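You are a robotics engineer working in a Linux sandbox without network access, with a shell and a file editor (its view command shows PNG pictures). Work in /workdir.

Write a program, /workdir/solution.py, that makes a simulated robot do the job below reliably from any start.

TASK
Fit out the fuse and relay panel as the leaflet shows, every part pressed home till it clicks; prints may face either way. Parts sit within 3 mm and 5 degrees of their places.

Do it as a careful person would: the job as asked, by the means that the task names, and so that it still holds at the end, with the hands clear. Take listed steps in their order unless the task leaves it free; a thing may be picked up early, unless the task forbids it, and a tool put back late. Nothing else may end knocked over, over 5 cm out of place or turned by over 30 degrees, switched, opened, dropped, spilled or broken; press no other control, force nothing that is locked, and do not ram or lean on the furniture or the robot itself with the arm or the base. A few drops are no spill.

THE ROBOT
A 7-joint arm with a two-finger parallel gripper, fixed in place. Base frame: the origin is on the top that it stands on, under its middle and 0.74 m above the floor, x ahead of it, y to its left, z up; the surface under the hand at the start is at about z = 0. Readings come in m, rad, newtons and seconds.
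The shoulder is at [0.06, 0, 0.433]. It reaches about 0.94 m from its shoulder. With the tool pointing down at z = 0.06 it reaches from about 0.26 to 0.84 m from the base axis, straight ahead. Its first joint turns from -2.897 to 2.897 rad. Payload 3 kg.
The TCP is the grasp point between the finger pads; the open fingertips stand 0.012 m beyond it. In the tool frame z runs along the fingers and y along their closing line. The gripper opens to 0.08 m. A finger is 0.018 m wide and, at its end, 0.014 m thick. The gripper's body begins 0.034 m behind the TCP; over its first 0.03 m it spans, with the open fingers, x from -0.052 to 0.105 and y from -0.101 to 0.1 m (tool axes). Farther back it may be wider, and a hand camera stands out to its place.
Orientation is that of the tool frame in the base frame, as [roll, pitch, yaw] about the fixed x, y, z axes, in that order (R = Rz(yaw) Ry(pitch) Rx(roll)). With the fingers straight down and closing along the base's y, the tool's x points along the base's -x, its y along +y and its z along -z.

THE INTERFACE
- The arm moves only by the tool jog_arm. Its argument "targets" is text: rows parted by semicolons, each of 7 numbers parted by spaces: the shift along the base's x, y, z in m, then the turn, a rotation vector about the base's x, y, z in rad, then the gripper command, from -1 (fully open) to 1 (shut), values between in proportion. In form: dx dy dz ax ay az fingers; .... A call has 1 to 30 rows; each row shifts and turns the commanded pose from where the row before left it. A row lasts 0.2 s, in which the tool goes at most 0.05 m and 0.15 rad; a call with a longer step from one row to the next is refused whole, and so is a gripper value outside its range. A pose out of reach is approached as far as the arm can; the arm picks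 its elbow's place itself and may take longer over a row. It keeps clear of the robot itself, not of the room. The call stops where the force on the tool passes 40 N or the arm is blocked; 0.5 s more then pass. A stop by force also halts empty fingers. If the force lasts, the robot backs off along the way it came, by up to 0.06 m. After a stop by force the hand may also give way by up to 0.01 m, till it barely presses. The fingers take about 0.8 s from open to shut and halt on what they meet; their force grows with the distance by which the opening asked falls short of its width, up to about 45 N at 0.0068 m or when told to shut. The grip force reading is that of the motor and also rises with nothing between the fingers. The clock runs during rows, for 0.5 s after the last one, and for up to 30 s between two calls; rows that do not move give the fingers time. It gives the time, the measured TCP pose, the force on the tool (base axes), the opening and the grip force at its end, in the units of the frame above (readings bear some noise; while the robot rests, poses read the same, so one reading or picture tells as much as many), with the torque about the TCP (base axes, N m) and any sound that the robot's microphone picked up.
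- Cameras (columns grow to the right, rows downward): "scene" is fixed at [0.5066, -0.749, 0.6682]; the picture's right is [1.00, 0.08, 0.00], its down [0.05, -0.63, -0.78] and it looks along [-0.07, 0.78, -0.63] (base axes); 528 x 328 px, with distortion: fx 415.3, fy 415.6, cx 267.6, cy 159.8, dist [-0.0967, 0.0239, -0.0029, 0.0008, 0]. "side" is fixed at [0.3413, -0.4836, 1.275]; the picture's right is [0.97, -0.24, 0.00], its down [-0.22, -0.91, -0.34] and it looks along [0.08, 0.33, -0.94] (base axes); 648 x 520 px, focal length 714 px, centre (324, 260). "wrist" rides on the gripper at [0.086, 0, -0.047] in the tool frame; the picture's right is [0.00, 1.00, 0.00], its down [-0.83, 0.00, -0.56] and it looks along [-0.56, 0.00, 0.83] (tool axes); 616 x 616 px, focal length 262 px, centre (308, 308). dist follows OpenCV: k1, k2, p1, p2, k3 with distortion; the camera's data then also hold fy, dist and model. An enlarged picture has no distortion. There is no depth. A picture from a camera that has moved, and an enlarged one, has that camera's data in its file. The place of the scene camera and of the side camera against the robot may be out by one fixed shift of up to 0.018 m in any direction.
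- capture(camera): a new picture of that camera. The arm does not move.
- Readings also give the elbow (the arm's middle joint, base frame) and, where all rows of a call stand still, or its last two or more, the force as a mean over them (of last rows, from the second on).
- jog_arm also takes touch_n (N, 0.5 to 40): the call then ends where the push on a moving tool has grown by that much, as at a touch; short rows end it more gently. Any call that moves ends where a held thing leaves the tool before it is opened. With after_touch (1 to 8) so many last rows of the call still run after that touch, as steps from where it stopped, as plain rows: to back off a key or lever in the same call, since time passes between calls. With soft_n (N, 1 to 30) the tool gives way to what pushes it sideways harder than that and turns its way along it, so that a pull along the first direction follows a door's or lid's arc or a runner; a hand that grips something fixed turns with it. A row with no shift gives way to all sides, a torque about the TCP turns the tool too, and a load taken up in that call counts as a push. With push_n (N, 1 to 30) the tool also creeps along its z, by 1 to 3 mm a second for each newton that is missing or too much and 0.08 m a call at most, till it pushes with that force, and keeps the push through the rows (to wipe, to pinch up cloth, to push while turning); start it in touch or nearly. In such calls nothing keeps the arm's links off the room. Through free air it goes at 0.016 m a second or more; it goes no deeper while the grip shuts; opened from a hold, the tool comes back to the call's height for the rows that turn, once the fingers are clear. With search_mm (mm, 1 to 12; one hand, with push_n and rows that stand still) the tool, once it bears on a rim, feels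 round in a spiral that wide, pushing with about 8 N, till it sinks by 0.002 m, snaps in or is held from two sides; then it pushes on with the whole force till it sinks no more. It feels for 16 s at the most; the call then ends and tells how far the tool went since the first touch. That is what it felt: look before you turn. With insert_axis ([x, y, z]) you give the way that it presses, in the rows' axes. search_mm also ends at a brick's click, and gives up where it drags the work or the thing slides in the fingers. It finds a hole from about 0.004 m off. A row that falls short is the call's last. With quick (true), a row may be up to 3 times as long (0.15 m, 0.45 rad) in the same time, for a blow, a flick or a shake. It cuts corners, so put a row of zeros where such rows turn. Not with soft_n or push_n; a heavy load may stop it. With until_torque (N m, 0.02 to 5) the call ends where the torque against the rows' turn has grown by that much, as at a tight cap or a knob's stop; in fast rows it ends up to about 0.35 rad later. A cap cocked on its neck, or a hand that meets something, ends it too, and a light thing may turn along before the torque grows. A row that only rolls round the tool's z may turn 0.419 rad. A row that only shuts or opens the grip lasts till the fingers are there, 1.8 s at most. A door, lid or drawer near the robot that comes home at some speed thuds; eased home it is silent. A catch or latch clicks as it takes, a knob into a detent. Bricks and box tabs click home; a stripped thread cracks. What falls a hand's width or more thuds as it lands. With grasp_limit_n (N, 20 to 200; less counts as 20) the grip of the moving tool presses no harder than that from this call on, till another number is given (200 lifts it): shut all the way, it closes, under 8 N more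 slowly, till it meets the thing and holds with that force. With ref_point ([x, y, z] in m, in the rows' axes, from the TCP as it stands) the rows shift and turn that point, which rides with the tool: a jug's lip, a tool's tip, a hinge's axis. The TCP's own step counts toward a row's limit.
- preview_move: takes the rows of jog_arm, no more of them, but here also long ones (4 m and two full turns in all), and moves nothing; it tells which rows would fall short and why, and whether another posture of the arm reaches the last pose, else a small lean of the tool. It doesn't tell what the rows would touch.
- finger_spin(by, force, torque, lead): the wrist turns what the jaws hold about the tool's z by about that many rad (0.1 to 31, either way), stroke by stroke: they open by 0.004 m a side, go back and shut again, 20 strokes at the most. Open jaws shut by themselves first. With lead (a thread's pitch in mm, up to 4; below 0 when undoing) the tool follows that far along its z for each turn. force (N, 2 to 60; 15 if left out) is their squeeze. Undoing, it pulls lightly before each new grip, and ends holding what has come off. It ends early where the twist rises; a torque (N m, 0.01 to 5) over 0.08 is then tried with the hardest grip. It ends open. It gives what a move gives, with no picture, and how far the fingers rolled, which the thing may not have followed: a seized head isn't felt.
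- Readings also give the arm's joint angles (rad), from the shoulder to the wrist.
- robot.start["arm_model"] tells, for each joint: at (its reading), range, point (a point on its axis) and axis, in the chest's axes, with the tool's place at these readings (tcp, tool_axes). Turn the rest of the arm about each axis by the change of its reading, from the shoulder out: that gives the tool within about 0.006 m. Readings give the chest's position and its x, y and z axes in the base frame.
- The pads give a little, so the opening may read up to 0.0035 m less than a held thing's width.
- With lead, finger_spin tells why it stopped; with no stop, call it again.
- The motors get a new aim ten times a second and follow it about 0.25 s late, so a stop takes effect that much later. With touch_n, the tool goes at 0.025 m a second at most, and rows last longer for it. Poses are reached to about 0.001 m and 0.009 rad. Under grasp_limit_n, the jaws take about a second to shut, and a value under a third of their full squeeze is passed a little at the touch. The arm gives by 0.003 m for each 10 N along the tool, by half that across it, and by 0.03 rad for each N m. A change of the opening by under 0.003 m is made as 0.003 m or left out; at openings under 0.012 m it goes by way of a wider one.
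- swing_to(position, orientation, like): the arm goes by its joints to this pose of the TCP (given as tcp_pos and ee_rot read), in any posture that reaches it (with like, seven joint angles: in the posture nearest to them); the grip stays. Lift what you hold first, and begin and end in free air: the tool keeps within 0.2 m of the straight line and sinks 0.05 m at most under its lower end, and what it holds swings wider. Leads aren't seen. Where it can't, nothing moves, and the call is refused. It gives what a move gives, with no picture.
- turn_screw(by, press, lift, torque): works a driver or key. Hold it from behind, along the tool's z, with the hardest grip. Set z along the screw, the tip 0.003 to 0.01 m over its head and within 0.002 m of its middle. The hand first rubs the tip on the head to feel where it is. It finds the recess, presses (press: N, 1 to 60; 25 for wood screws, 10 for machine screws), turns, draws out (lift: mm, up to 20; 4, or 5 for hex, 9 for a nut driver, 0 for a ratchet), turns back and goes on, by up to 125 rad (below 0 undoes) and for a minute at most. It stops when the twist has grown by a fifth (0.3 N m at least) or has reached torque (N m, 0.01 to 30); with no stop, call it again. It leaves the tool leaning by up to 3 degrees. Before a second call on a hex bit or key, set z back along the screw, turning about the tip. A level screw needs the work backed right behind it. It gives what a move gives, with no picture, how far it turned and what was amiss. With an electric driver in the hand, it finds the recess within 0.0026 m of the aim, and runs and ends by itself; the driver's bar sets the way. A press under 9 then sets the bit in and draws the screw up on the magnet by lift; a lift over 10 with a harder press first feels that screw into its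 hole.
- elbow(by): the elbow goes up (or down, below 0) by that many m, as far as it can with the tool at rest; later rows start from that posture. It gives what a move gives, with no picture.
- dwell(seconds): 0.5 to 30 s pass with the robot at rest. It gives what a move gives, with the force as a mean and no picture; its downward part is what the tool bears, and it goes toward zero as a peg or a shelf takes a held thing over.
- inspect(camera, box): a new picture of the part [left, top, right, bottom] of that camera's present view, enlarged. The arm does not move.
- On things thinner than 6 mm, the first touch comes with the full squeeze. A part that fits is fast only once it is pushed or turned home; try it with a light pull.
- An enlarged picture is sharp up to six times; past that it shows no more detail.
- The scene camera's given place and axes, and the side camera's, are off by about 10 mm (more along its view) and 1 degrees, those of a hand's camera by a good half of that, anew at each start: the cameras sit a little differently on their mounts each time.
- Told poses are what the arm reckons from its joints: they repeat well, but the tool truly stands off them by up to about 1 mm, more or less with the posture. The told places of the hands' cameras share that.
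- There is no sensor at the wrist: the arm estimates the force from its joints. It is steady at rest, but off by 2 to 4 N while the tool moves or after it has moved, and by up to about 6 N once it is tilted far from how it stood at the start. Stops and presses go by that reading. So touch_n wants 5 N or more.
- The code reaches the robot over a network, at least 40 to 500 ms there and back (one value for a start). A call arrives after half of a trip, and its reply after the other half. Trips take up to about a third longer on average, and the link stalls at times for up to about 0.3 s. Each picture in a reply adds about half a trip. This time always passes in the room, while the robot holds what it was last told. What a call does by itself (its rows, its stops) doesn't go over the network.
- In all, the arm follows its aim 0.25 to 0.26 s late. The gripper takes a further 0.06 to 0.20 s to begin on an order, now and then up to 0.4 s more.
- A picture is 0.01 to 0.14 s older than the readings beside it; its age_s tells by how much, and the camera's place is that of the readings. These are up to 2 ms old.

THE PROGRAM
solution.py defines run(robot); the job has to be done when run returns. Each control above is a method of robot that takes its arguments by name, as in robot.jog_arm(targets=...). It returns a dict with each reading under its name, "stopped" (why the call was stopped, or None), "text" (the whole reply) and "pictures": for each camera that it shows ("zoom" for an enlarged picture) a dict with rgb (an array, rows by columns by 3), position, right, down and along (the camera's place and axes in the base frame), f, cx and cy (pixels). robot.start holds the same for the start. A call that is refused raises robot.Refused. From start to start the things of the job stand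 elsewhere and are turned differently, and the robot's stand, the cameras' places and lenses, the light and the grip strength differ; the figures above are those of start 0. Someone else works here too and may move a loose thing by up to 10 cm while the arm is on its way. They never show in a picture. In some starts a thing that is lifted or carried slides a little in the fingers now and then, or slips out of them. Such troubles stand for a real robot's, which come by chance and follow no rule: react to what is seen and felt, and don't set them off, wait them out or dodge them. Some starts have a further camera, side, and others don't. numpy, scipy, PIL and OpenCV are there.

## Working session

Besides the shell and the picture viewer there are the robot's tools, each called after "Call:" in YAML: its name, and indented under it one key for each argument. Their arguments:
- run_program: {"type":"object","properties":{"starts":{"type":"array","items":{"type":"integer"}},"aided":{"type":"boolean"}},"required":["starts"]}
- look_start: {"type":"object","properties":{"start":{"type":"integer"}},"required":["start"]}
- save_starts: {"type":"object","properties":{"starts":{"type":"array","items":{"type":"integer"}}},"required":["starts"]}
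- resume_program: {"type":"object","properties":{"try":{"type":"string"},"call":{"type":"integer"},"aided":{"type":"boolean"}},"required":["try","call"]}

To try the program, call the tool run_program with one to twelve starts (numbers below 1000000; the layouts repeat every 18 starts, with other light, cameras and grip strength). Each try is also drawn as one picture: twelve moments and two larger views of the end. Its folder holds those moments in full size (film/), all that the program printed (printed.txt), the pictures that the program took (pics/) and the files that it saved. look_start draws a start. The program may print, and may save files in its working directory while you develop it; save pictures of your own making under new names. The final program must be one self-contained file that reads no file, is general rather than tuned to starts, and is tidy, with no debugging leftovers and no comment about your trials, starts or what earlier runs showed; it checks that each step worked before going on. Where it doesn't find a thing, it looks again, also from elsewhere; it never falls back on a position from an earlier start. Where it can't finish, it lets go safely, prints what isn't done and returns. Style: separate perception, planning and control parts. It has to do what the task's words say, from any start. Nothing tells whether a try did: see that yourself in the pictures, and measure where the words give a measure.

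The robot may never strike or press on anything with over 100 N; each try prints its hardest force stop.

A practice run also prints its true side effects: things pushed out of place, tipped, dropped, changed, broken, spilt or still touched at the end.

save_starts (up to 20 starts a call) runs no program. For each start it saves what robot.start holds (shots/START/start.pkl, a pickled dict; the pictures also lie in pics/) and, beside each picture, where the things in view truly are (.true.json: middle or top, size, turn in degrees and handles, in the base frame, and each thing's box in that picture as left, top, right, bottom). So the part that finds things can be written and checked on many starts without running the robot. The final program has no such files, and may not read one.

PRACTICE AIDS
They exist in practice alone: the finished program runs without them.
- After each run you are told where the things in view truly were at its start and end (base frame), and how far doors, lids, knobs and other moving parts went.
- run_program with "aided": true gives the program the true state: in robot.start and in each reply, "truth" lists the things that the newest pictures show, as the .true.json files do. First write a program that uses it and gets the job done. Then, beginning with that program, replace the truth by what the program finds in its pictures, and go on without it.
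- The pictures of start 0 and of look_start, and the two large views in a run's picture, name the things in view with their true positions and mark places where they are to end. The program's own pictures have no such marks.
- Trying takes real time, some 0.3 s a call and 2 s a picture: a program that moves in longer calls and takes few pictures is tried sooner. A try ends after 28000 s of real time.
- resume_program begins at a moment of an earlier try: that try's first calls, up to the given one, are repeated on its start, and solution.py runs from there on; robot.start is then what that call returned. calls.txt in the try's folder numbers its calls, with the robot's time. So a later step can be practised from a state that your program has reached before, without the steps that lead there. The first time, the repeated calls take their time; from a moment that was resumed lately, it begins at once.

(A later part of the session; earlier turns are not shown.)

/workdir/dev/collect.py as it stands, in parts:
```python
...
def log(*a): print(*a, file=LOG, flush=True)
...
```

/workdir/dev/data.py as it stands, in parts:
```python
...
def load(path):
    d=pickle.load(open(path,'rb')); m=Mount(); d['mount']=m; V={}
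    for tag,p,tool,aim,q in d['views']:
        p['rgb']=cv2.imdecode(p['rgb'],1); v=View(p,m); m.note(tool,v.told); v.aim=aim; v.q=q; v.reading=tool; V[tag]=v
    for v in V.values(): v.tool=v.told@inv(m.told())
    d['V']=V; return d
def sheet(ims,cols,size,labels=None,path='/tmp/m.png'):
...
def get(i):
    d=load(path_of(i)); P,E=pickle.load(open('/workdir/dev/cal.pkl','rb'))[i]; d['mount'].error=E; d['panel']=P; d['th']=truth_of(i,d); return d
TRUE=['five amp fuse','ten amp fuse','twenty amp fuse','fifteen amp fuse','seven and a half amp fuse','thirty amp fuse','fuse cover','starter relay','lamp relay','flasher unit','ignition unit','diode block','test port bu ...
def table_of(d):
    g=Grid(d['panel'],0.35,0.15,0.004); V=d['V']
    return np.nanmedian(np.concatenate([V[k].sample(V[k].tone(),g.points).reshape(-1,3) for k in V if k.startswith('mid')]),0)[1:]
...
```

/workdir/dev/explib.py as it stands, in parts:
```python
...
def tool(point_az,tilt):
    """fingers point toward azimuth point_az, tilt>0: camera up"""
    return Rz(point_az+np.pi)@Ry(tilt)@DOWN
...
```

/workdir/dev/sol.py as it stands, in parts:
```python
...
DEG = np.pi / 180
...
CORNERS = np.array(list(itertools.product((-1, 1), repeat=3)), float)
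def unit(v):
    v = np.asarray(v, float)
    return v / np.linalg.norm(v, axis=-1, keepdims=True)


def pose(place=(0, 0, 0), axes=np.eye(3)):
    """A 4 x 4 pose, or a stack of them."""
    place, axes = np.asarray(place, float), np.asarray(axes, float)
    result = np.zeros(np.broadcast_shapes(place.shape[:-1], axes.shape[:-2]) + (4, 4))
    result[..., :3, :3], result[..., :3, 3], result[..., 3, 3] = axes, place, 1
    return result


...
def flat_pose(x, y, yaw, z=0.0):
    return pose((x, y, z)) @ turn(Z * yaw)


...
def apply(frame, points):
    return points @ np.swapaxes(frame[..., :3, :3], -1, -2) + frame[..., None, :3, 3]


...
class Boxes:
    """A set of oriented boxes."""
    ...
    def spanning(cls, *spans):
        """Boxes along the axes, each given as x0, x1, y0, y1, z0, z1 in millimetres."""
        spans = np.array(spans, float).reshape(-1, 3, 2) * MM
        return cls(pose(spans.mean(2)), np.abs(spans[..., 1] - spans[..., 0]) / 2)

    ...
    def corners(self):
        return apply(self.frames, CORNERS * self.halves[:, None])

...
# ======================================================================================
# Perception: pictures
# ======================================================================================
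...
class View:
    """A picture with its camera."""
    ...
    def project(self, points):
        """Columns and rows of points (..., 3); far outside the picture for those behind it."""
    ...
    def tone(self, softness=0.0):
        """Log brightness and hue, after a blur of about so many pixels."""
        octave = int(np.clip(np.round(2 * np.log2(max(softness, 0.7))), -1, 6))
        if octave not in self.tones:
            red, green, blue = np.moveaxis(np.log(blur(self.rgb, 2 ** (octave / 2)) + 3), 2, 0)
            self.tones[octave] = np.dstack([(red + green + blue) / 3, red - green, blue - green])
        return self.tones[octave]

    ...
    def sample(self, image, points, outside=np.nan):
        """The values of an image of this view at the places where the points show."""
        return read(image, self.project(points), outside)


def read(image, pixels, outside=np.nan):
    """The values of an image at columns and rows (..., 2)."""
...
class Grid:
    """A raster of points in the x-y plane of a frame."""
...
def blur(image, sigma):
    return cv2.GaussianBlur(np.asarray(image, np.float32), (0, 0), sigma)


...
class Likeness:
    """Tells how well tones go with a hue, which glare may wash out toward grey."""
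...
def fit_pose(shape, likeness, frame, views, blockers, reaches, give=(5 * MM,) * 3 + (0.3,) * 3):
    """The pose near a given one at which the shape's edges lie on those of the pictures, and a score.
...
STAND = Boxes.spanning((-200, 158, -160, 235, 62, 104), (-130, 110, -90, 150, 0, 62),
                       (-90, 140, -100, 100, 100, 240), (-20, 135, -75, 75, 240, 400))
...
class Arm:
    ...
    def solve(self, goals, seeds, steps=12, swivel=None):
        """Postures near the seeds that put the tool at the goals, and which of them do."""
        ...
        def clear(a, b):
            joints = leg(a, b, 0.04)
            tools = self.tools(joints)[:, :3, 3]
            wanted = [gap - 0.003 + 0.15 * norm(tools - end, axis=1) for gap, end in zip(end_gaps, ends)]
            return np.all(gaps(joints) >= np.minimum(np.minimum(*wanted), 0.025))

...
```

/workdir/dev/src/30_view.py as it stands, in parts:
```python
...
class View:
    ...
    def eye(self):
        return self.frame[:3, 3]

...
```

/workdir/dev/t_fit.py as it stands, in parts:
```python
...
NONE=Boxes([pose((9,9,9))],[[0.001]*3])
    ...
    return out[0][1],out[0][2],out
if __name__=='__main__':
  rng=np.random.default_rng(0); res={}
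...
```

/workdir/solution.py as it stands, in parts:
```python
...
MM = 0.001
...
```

View /tmp/m.png

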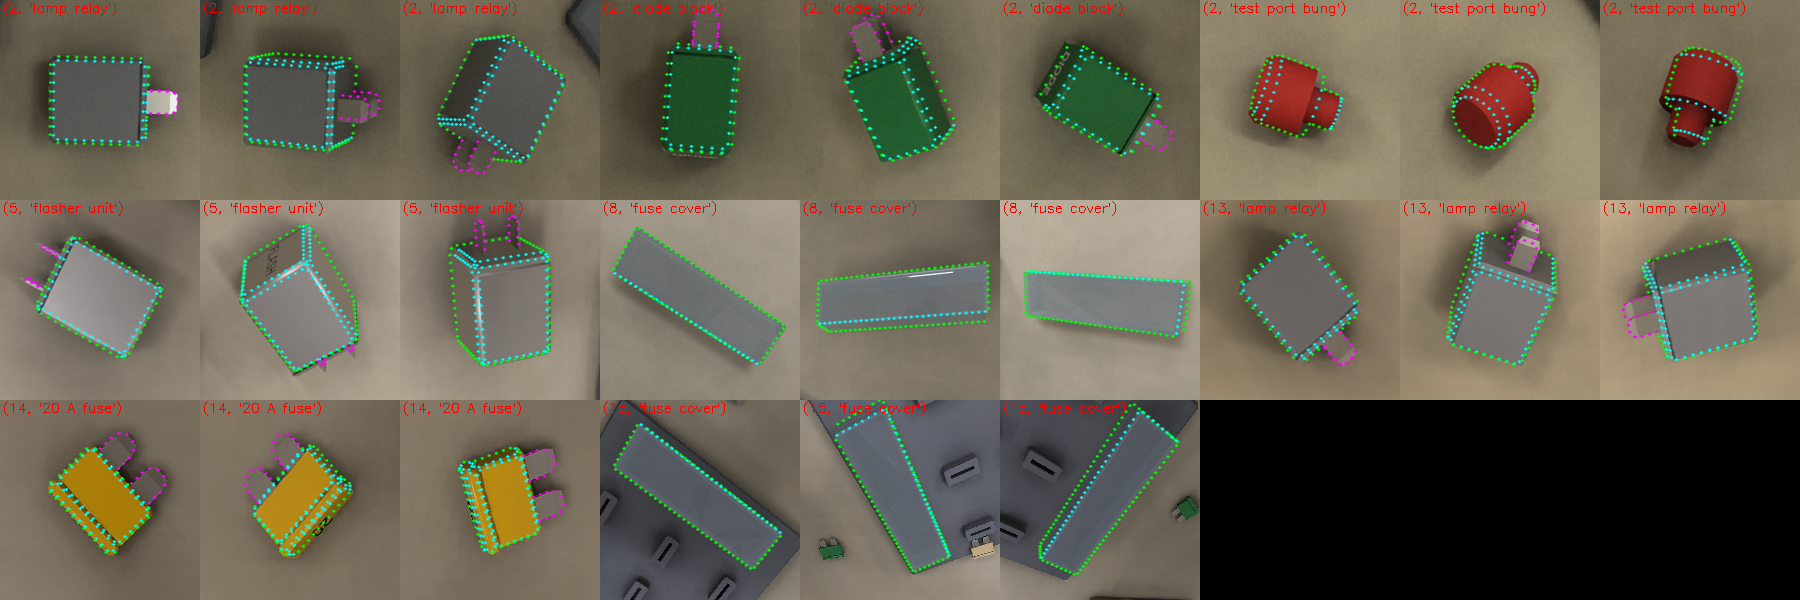

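```bash
cd /workdir/dev; cat > t_shake.py <<'E'
from t_fit import *
R=pickle.load(open('fits.pkl','rb')); rows=[]
for i in range(18):
    d=get(i); V=d['V']; table=table_of(d); S=[]
    for kind,n in zip(KIT,TRUE):
        r=R[i,kind.name]; sh=kind.shape; L=Likeness(kind.hue,table)
        if not L.vivid or r['n']<3: continue
        G=r['G']; views=[V[f'{n}/{k}'] for k in range(3)]; P=[];D=[]
        for v in views:
            H,sc=fit_pose(sh,L,G,[v],NONE,(0.004,0.002,0.0012),give=(0.005,)*3+(0.002,)*3)
            c=apply(H,sh.middle[None])[0]; P.append(v.eye); D.append(unit(c-v.eye))
        A=sum(np.eye(3)-np.outer(u,u) for u in D); b=sum((np.eye(3)-np.outer(u,u))@p for u,p in zip(D,P)); x=np.linalg.solve(A,b)
        e=[norm((np.eye(3)-np.outer(u,u))@(x-p))/MM for u,p in zip(D,P)]
        S.append(max(e))
        if max(e)>0.8: print('  ',i,kind.name,np.round(e,2),'rho',norm(G[:2,3]).round(2),[v.q.round(1).tolist() for v in views])
    print(i,np.round(S,2))
E
OMP_NUM_THREADS=1 python3 t_shake.py
```

```text
0 [0.27 0.08 0.3  0.77 0.15 0.27 0.11 0.28 0.15]
   1 30 A fuse [0.82 0.63 0.38] rho 0.44 [[0.2, 0.2, 0.0, 2.6, 0.6, 0.5, 0.7], [-0.0, 0.5, 0.0, 2.3, 0.7, 0.9, 1.1], [0.1, 0.2, 0.1, 2.8, 1.6, 0.5, -0.8]]
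1 [0.16 0.36 0.22 0.33 0.82 0.33 0.38 0.18 0.48]
   2 starter relay [1.15 0.21 0.98] rho 0.43 [[-0.4, 0.1, -0.1, 2.8, 0.8, 0.4, 0.8], [-0.6, 0.1, -0.0, 2.8, 1.3, 0.5, -0.8], [0.6, 0.3, -0.3, 2.7, -1.2, 0.7, -0.7]]
   2 diode block [0.42 0.82 0.9 ] rho 0.63 [[0.4, 0.6, -0.0, 1.9, -0.6, 0.9, -0.8], [-0.4, 0.4, 0.5, 2.3, -1.5, 0.4, 0.4], [0.2, 0.4, -0.0, 2.3, -0.9, 0.5, -2.6]]
   2 test port bung [0.38 0.64 0.88] rho 0.29 [[-0.4, 0.0, -0.1, 2.8, 0.0, 0.6, 0.1], [-0.7, 0.3, -0.5, 2.8, 1.0, 0.9, -0.8], [0.4, 0.3, -0.0, 2.7, -0.8, 0.9, 0.2]]
2 [0.7  0.68 0.72 0.5  0.69 1.15 0.79 0.9  0.88]
3 [0.04 0.31 0.24 0.16 0.1  0.19 0.02 0.24 0.09]
4 [0.43 0.36 0.14 0.19 0.18 0.14 0.16 0.21 0.12]
5 [0.38 0.24 0.21 0.08 0.16 0.41 0.25 0.17 0.08]
6 [0.26 0.31 0.4  0.14 0.13 0.21 0.13 0.13 0.19]
7 [0.57 0.4  0.49 0.35 0.48 0.71 0.72 0.22 0.41]
8 [0.48 0.25 0.07 0.21 0.25 0.55 0.08 0.3  0.15]
9 [0.58 0.33 0.49 0.56 0.46 0.36 0.31 0.54 0.47]
10 [0.21 0.39 0.39 0.31 0.31 0.41 0.24 0.59 0.42]
11 [0.39 0.15 0.37 0.28 0.46 0.37 0.35 0.39 0.28]
12 [0.16 0.27 0.2  0.22 0.21 0.31 0.17 0.13 0.24]
13 [0.19 0.3  0.15 0.23 0.25 0.57 0.35 0.49 0.31]
14 [0.15 0.67 0.59 0.66 0.3  0.68 0.37 0.5  0.65]
15 [0.08 0.25 0.24 0.36 0.09 0.06 0.17 0.14 0.26]
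16 [0.13 0.24 0.08 0.22 0.31 0.07 0.37 0.32 0.2 ]
17 [0.18 0.18 0.51 0.12 0.1  0.22 0.09 0.15]
```

```bash
cd /workdir/dev; cat > t_pad.py <<'E'
from data import *
ims=[];lab=[];G=[]
for i in range(18):
    d=get(i); V=d['V']; acc=[]
    for k in ('wide0','wide1','wide2','wall'):
        if k not in V: continue
        v=V[k]; F=v.tool@pose((0.009,0,0),np.transpose([Y,Z,X])); g=Grid(F,0.07,0.025,0.0002)
        acc.append(v.sample(v.rgb,g.points)[::-1])
    im=np.median(acc,0); ims.append(im); lab.append(str(i)); G.append(np.log(im.mean(2)+10).astype(np.float32))
def grad(a): a=blur(a,1.5); return np.hypot(cv2.Sobel(a,-1,1,0),cv2.Sobel(a,-1,0,1))
G=[grad(a) for a in G]; out=[]
for i,a in enumerate(G):
    r=[]
    for x0,x1 in((70,180),(520,630)):
        T=G[3][45:170,x0:x1]; S=cv2.matchTemplate(a[15:200,x0-30:x1+30],T,cv2.TM_CCOEFF_NORMED); _,m,_,l=cv2.minMaxLoc(S); r.append((np.array(l)-30)*0.2)
    out.append([(r[0][0]+r[1][0])/2,(r[0][1]+r[1][1])/2,(r[1][0]-r[0][0])/90*105])
out=np.array(out); print((out-np.median(out,0)).round(2).T); print(out.std(0))
sheet(ims[:12],2,701,lab)
E
python3 t_pad.py
```

```text
[[ 0.   -0.2   0.    0.   -0.1  -0.5   0.    0.1  -0.3  -3.    0.    0.2   0.1   0.3   0.   -0.3  -0.7  -0.1 ]
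 [-0.05  0.35  0.95 -0.25  0.35  0.45  0.05 -0.15 -0.15 -3.75  0.25  0.55 -0.15 -0.55  0.15 -0.65 -0.75  0.25]
 [ 0.58  0.12  0.12  0.12 -0.12 -0.12  0.12 -0.12 -0.58 -6.88 -0.35  0.12 -0.12 -0.12  0.12  0.35  0.35 -0.12]]
[0.707 0.965 1.602]
```

View /tmp/m.png

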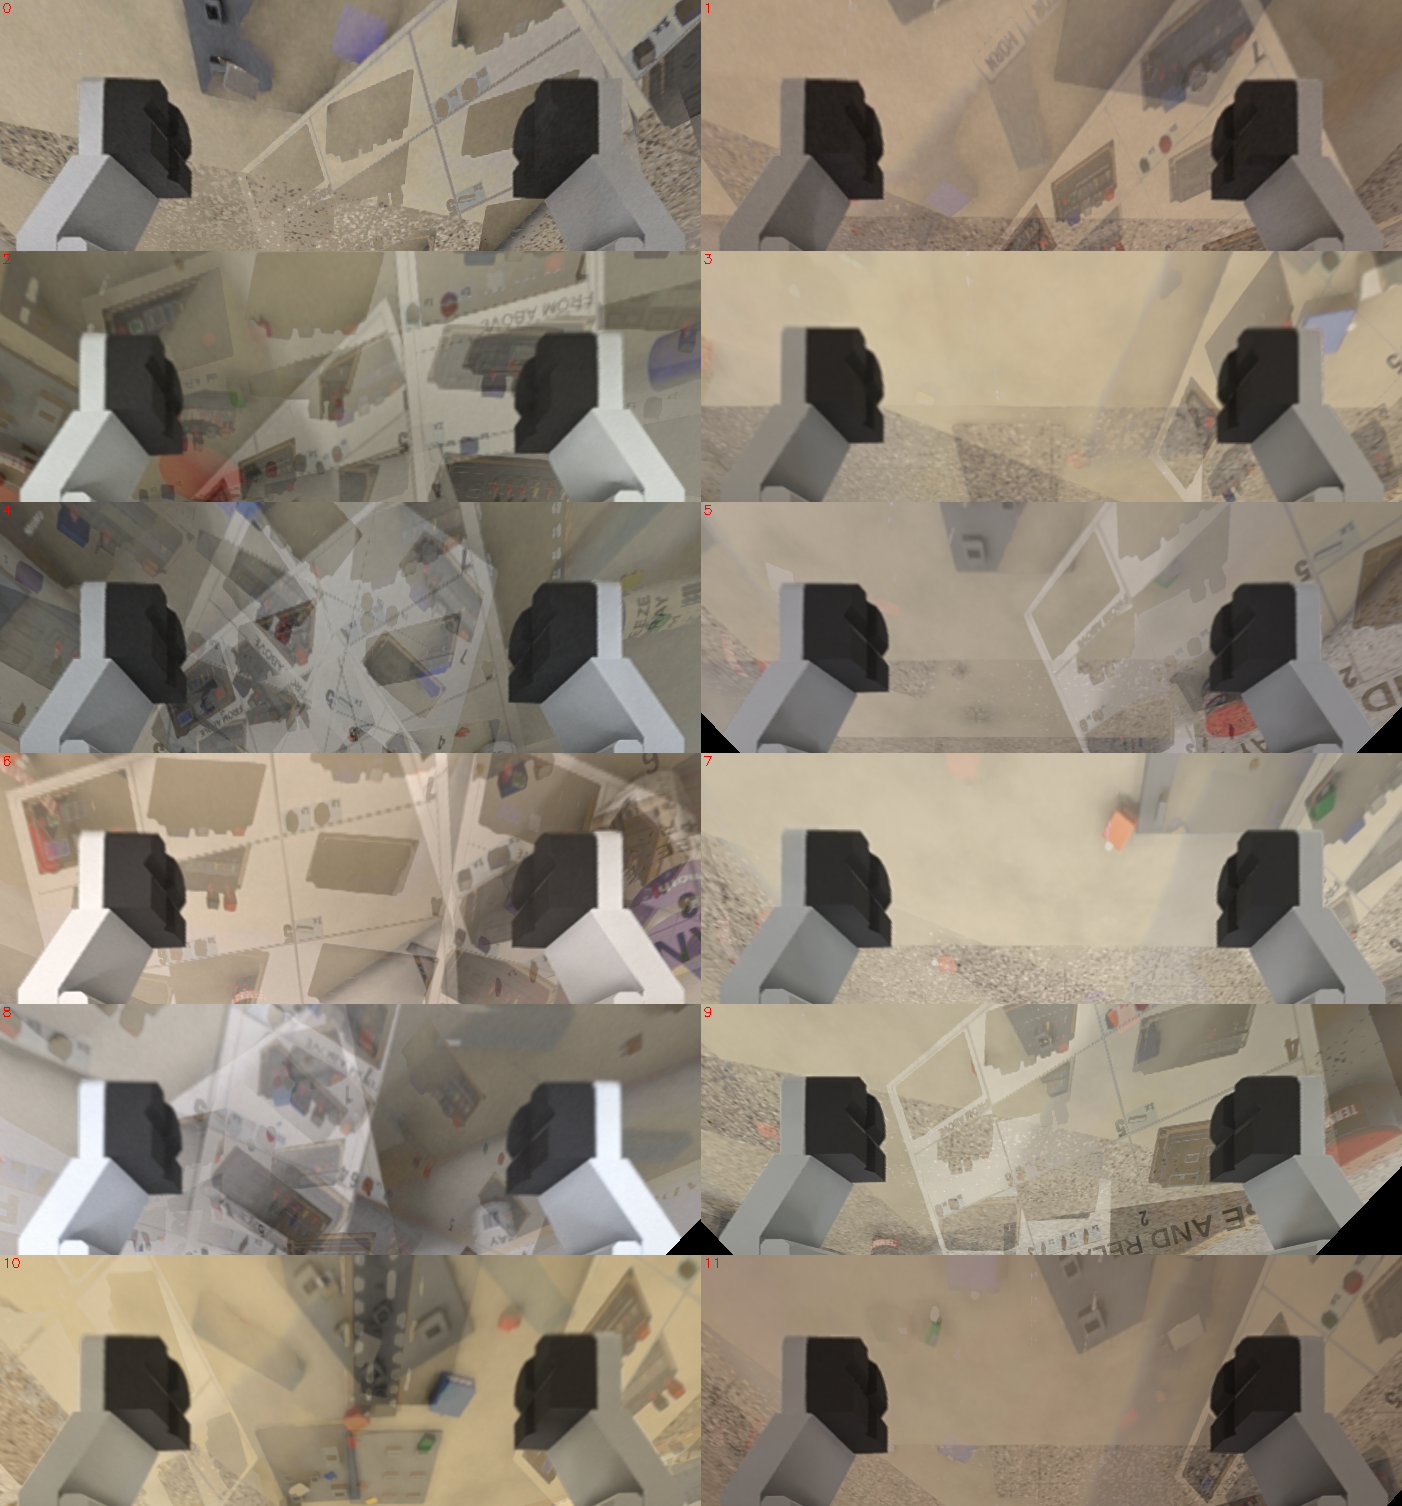

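```bash
cd /workdir/dev; cat > t_stand.py <<'E'
from data import *
ims=[];lab=[]
ST=Boxes.spanning((-200, 158, -160, 235, 62, 104))
def wire(v,B,im,col=(0,255,0)):
    for C in B.corners():
        for a,b in itertools.combinations(range(8),2):
            if np.abs(CORNERS[a]-CORNERS[b]).sum()==2:
                p=v.project(np.linspace(C[a],C[b],30))
                for x,y in p:
                    if abs(x)<3000 and abs(y)<3000: cv2.circle(im,(int(x*16),int(y*16)),16,col,-1,cv2.LINE_AA,4)
    return im
if __name__=='__main__':
  for i,k in ((3,'wide1'),(17,'wide1'),(4,'wide2'),(15,'wide2'),(2,'wide2'),(14,'wide1')):
    d=get(i); v=d['V'][k]; ims.append(wire(v,ST,v.rgb.copy())); lab.append(str(i))
  for i in (3,4,17):
    d=get(i); v=View(d['start']['pictures']['scene']); ims.append(wire(v,STAND,v.rgb.copy())); lab.append(str(i))
  sheet(ims,3,616,lab)
E
python3 t_stand.py
```

```text
(no output)
```

View /tmp/m.png

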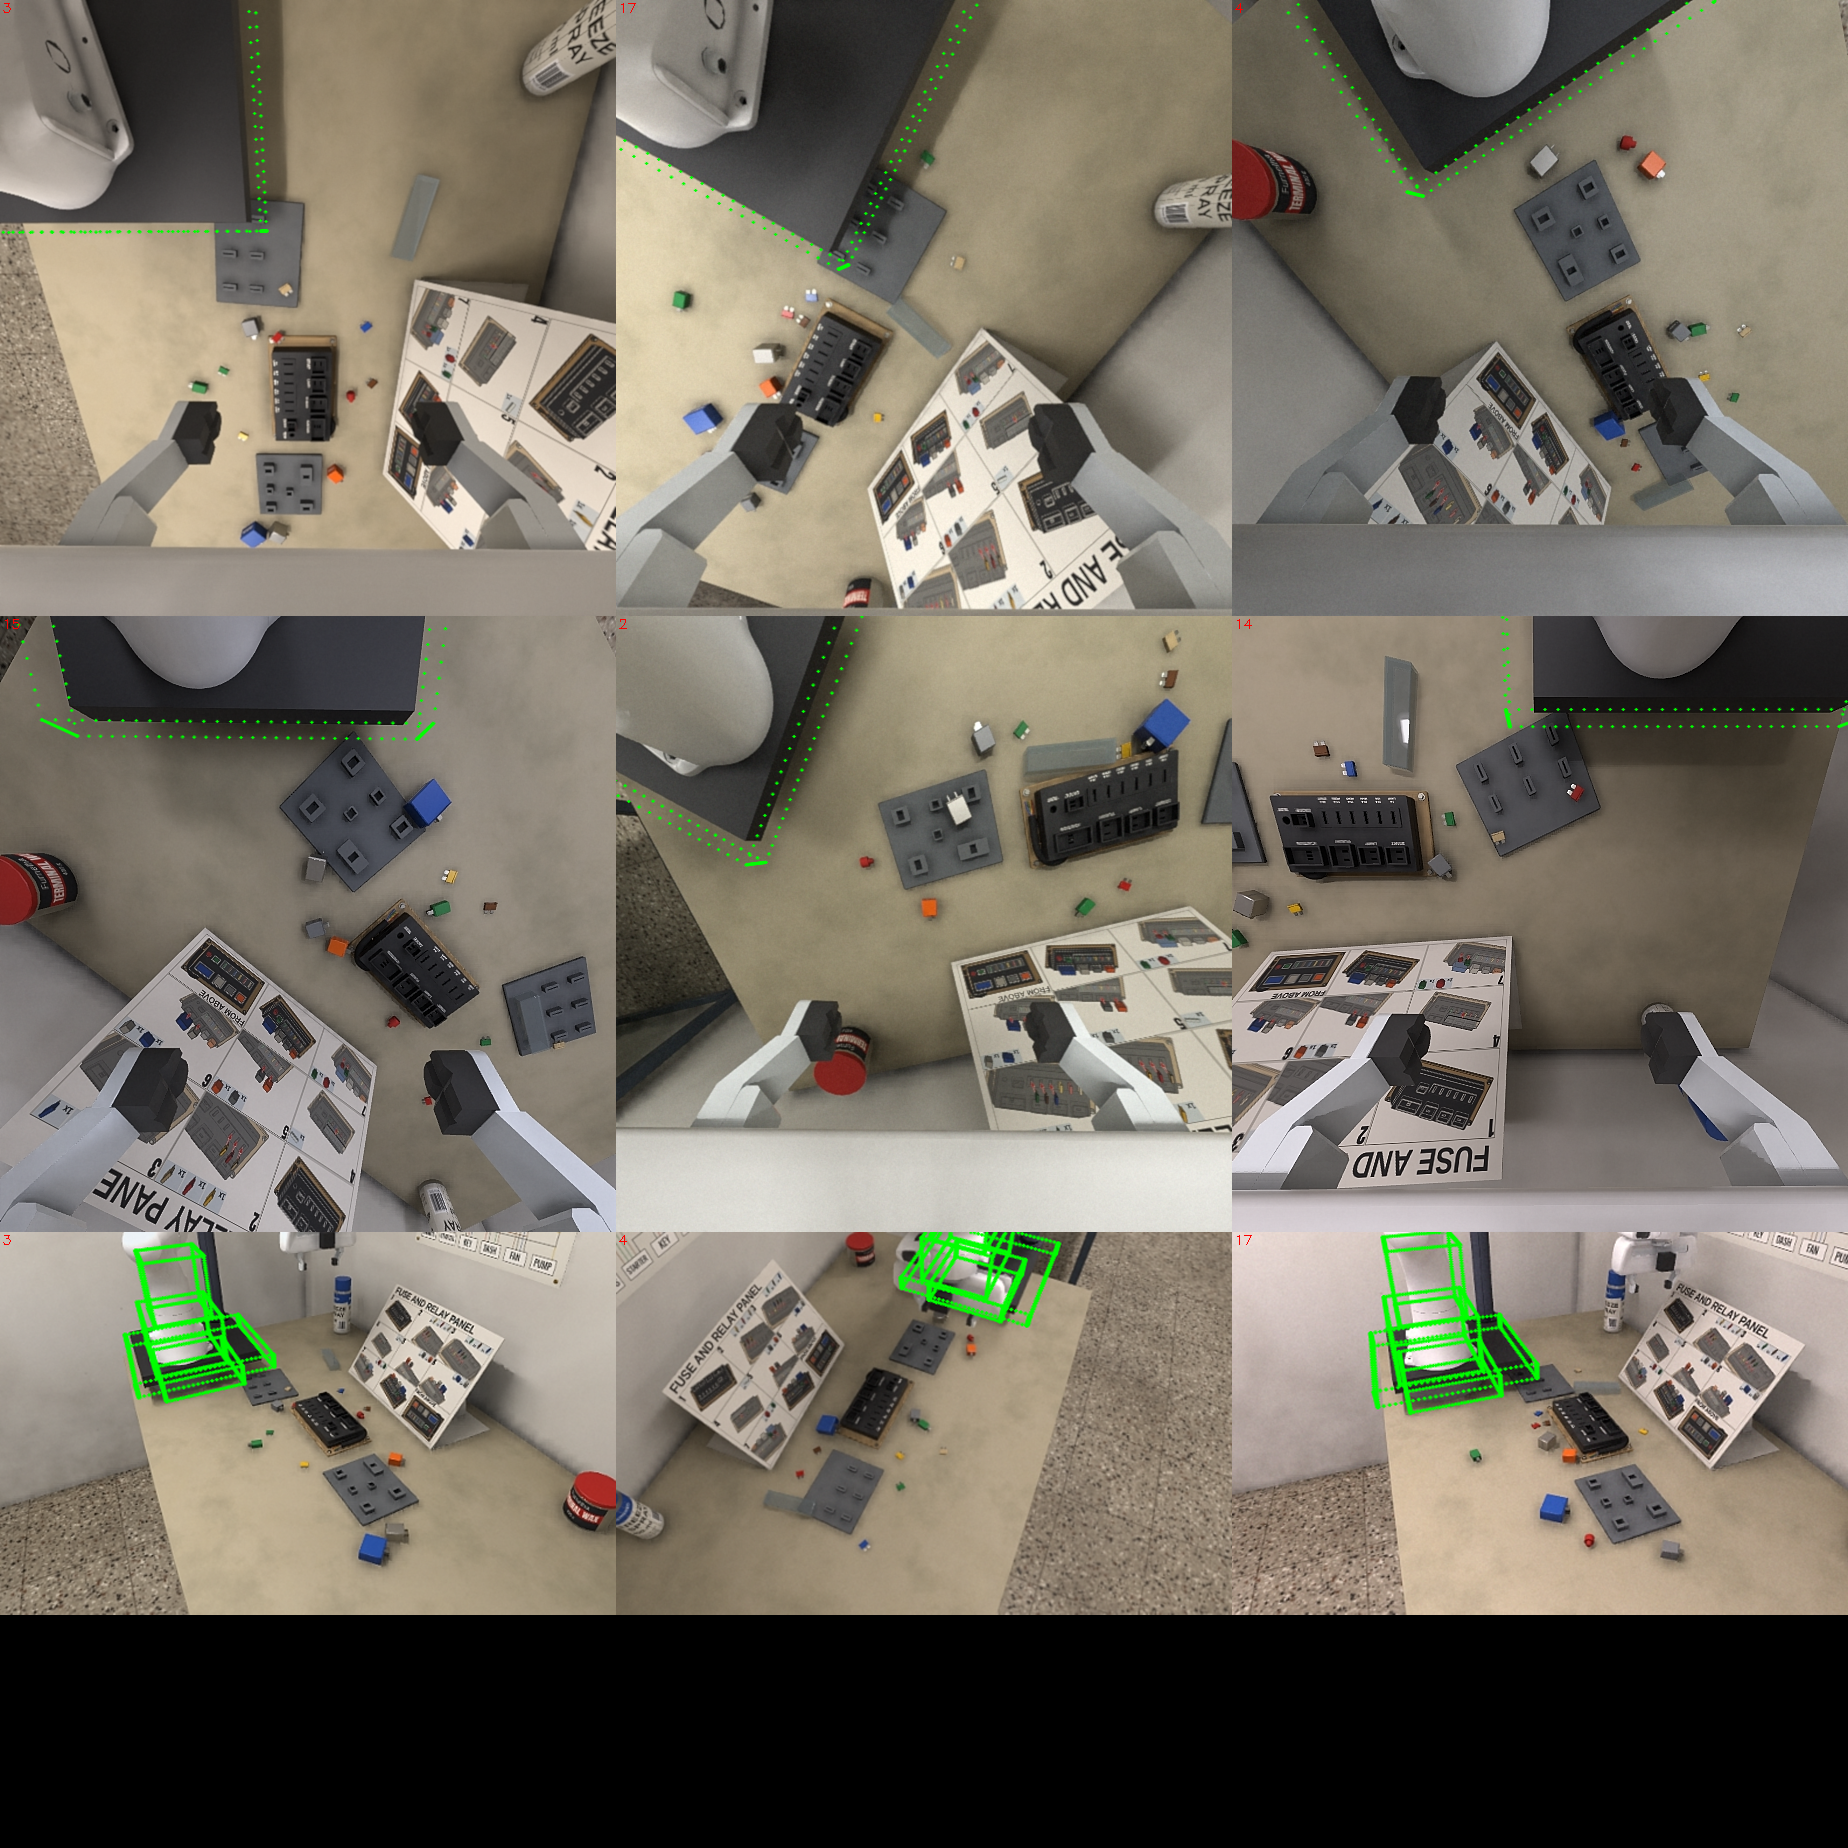

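```bash
cd /workdir/dev; cat > t_dims.py <<'E'
from data import *
D=[get(i) for i in range(18)]
def edge_map(line_fn,A,B,views_fn):
    # line_fn(a,b)-> (n,3) points in some frame; returns score[a,b]
    S=np.zeros((len(A),len(B)))
    P=np.array([[line_fn(a,b) for b in B] for a in A])
    for d in D:
        for v,F in views_fn(d):
            if not hasattr(v,'g'):
                t=v.tone(1)[...,0]; m=np.hypot(cv2.Sobel(t,-1,1,0),cv2.Sobel(t,-1,0,1))/8; v.g=m/(m+0.05)
            S+=np.nan_to_num(v.sample(v.g,apply(F,P.reshape(-1,3)))).reshape(P.shape[:3]).mean(2)
    return S
def peaks(S,A,B,n=3):
    m=(S==ndimage.maximum_filter(S,7)); idx=np.argwhere(m); idx=sorted(idx,key=lambda i:-S[tuple(i)])[:n]
    return [(round(A[i]*1e3,1),round(B[j]*1e3,1),round(S[i,j],1)) for i,j in idx]
allv=lambda d:[(v,np.eye(4)) for k,v in d['V'].items() if k[:3] in('wid','mid') or norm(v.eye[:2])<0.4]
t=np.linspace(0,1,25); o=np.ones(25); Zs=np.arange(0.05,0.12,0.001)
A=np.arange(0.13,0.17,0.001); print('front',peaks(edge_map(lambda a,b:np.c_[a*o,-0.12+0.32*t,b*o],A,Zs,allv),A,Zs))
A=np.arange(0.2,0.25,0.001); print('left',peaks(edge_map(lambda a,b:np.c_[-0.1+0.24*t,a*o,b*o],A,Zs,allv),A,Zs))
A=np.arange(-0.17,-0.11,0.001); print('right',peaks(edge_map(lambda a,b:np.c_[-0.05+0.18*t,a*o,b*o],A,Zs,allv),A,Zs))
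lv=lambda d:[(v,flat_pose(*d['th']['leaflet']['centre'][:2],d['th']['leaflet']['yaw']*DEG)) for k,v in d['V'].items() if k[:3] in('wid','mid','wal')]
A=np.arange(-0.12,-0.07,0.001); B=np.arange(-0.01,0.03,0.001); print('foot',peaks(edge_map(lambda a,b:np.c_[-0.2+0.4*t,a*o,b*o],A,B,lv),A,B))
A=np.arange(-0.0,0.11,0.002); B=np.arange(0.24,0.29,0.002); print('top',peaks(edge_map(lambda a,b:np.c_[-0.2+0.4*t,a*o,b*o],A,B,lv),A,B))
for s in (-1,1):
  A=np.arange(0.19,0.23,0.001); B=np.arange(-0.0,0.11,0.002); print('side',peaks(edge_map(lambda a,b:np.c_[s*a*o,-0.096+(b+0.096)*t,0.265*t],A,B,lv),A,B))
ims=[]
for n,z in (('fuse parts board',0.017),('relay parts board',0.019)):
  acc=[]
  for d in D:
    t_=d['th'][n]; F=flat_pose(*t_['centre'][:2],t_['yaw']*DEG,z); g=Grid(F,0.1,0.085,0.00025)
    for k,v in d['V'].items():
      if k[:3]=='mid':
        im=v.sample(v.rgb,g.points)
        if np.isfinite(im).mean()>0.98: acc.append(im/np.nanmedian(im)*120)
  ims.append(np.nanmedian(acc,0)[::-1])
for z in (0.012,0.03):
  acc=[]
  for d in D:
    g=Grid(d['panel']@pose((0.03,0.0,z)),0.1,0.085,0.00025); v=d['V']['mid0']; im=v.sample(v.rgb,g.points); acc.append(im/np.nanmean(im)*130)
  ims.append(np.nanmedian(acc,0)[::-1])
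for im in ims:
    for m in range(-100,101,10): im[::4,400+m*4]=(255,255,0) if m%50==0 else (0,160,255)
    for m in range(-80,81,10): im[340+m*4,::4]=(255,255,0) if m%50==0 else (0,160,255)
sheet(ims,2,801)
E
python3 t_dims.py 2>&1 | grep -v Warn
```

```text
(no output)
```

View /tmp/m.png

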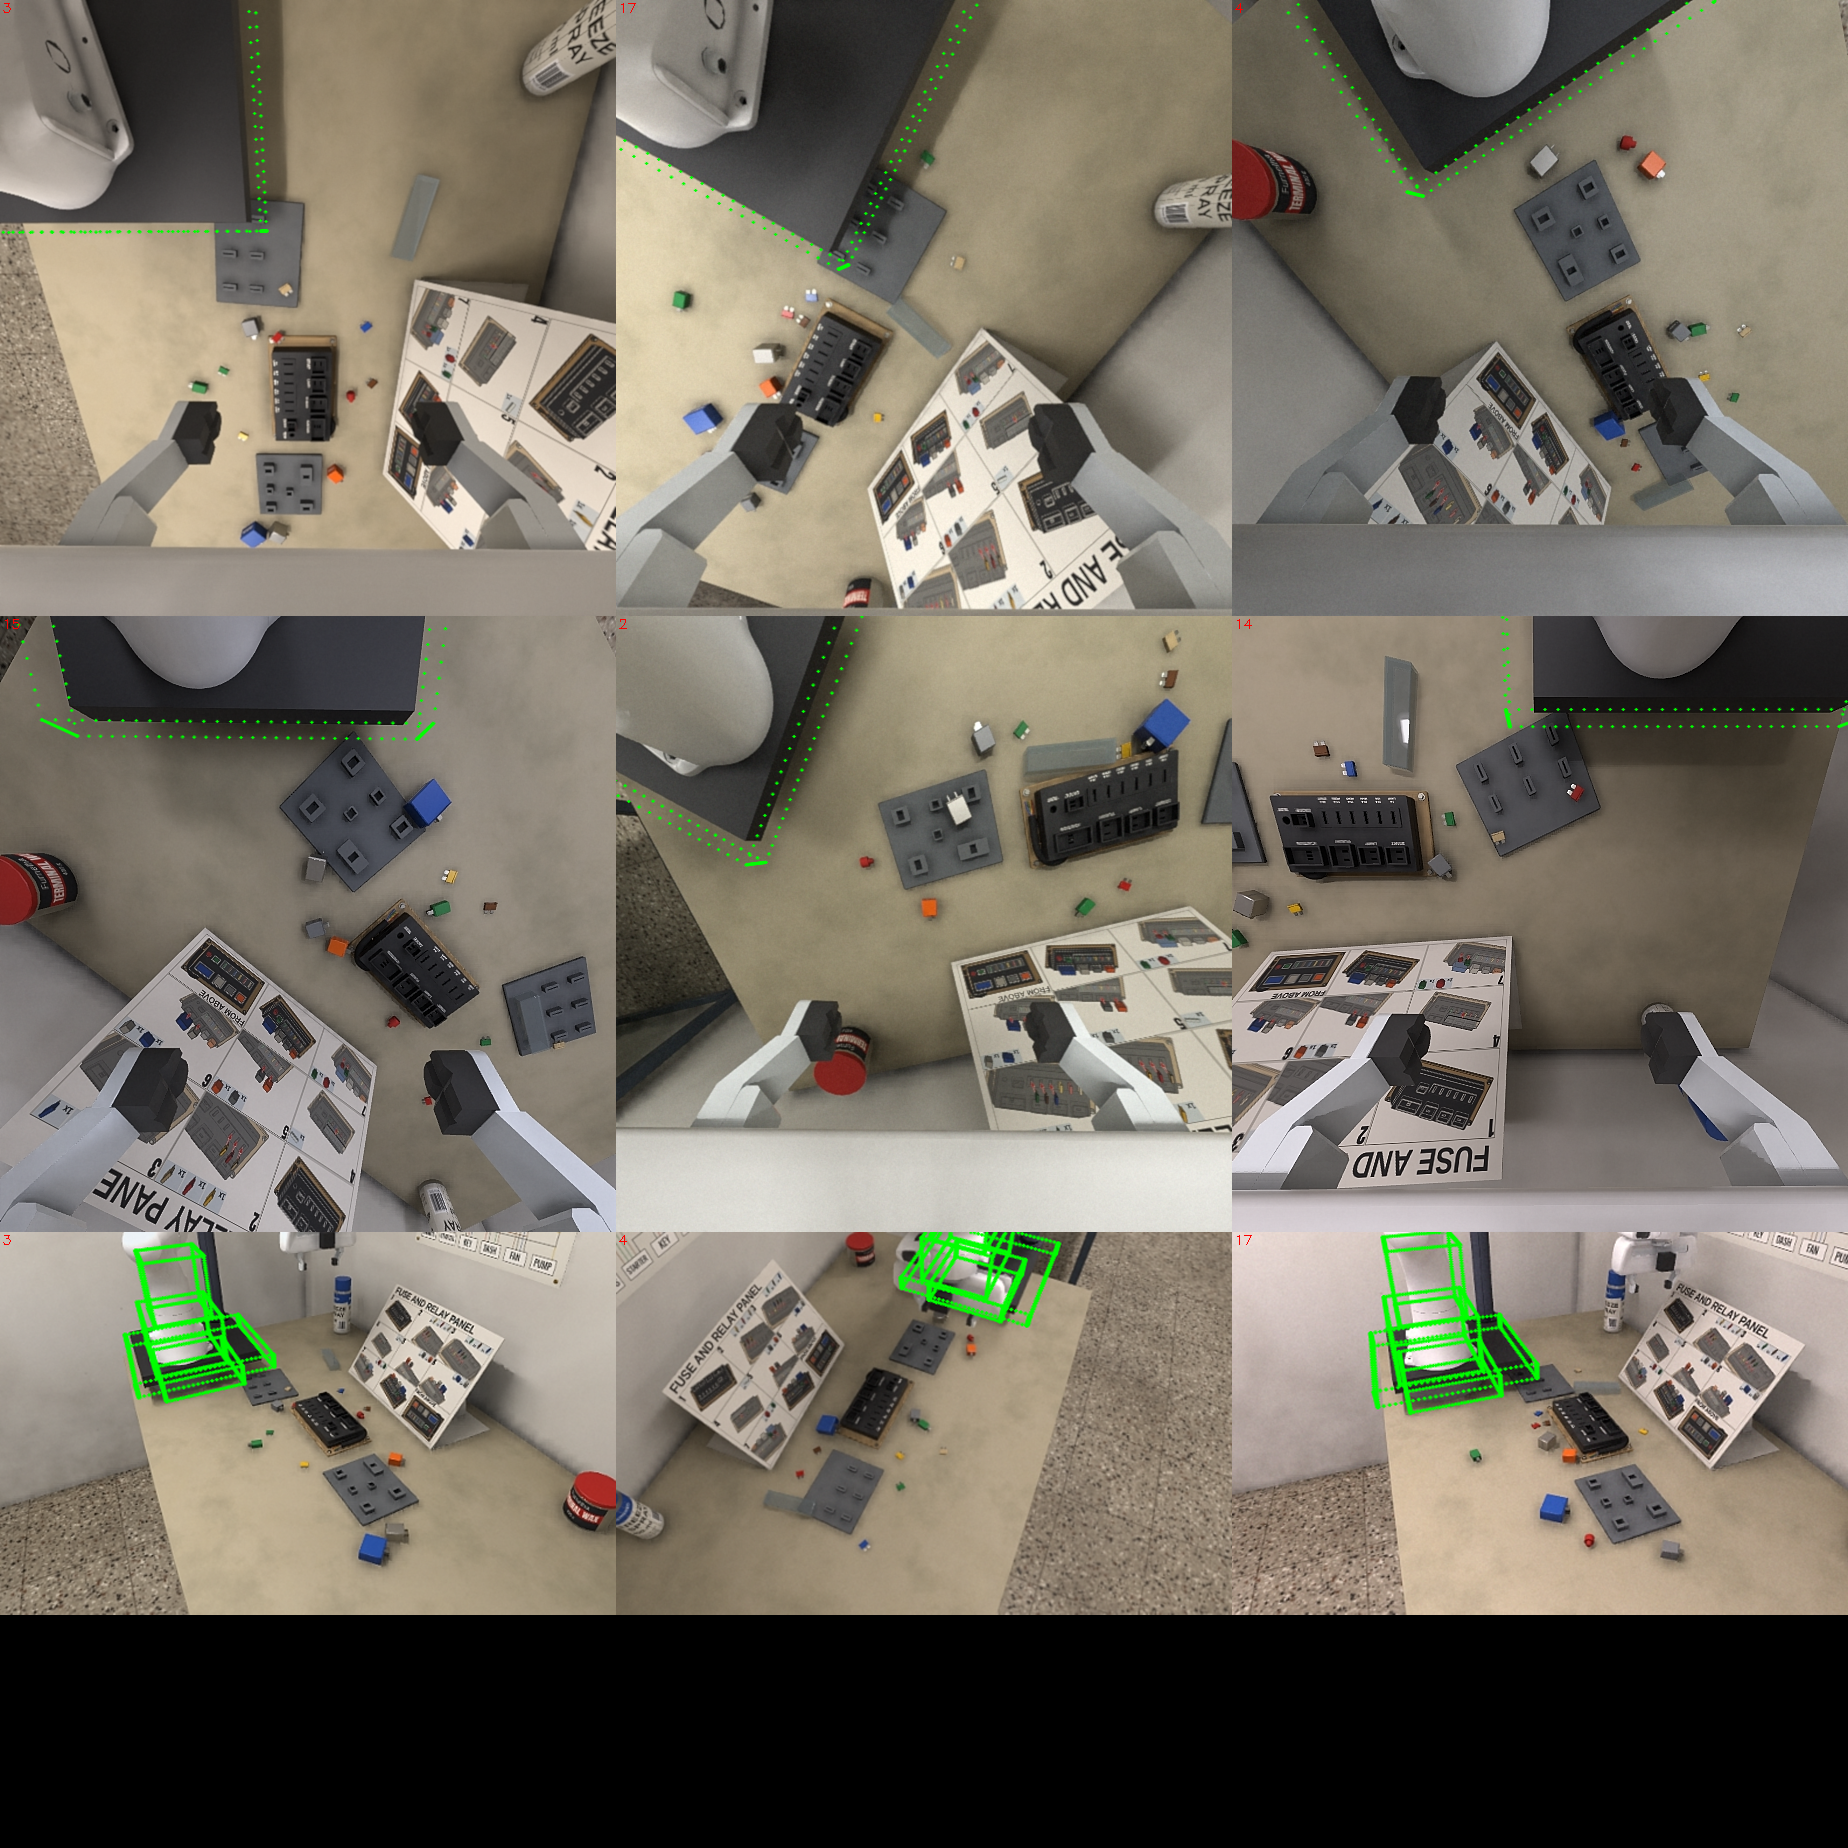

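```bash
cd /workdir/dev; python3 - <<'E'
s=open('t_dims.py').read()
s=s.replace("D=[get(i) for i in range(18)]","""D=[]
for i in range(18):
    d=get(i); D.append(dict(th=d['th'],panel=d['panel'],V={k:v for k,v in d['V'].items() if k[:3] in('wid','mid','wal') or (norm(v.eye[:2])<0.3 and '/0' in k)})); del d""")
s=s.replace("v.g=m/(m+0.05)","v.g=m/(m+0.05); v.tones.clear()").replace("acc.append(im/np.nanmedian(im)*120)","acc.append((im/np.nanmedian(im)*120).astype(np.float16))").replace("np.nanmedian(acc,0)[::-1]","np.median(np.nan_to_num(acc),0)[::-1].astype(np.float32)")
open('t_dims.py','w').write(s)
E
python3 t_dims.py; echo rc $?
```

```text
front [(np.float64(147.0), np.float64(68.0), np.float64(23.1)), (np.float64(147.0), np.float64(102.0), np.float64(14.2)), (np.float64(158.0), np.float64(57.0), np.float64(10.1))]
left [(np.float64(213.0), np.float64(54.0), np.float64(7.9)), (np.float64(214.0), np.float64(58.0), np.float64(7.9)), (np.float64(216.0), np.float64(68.0), np.float64(7.8))]
right [(np.float64(-130.0), np.float64(50.0), np.float64(3.9)), (np.float64(-130.0), np.float64(66.0), np.float64(3.8)), (np.float64(-116.0), np.float64(50.0), np.float64(3.5))]
foot [(np.float64(-97.0), np.float64(7.0), np.float64(50.1)), (np.float64(-71.0), np.float64(29.0), np.float64(35.4)), (np.float64(-88.0), np.float64(10.0), np.float64(34.3))]
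top [(np.float64(54.0), np.float64(240.0), np.float64(15.4)), (np.float64(20.0), np.float64(260.0), np.float64(14.4)), (np.float64(10.0), np.float64(240.0), np.float64(12.7))]
side [(np.float64(210.0), np.float64(50.0), np.float64(25.0)), (np.float64(199.0), np.float64(44.0), np.float64(18.7)), (np.float64(199.0), np.float64(14.0), np.float64(17.8))]
side [(np.float64(211.0), np.float64(52.0), np.float64(28.2)), (np.float64(194.0), np.float64(22.0), np.float64(24.6)), (np.float64(194.0), np.float64(56.0), np.float64(22.3))]
rc 0
```

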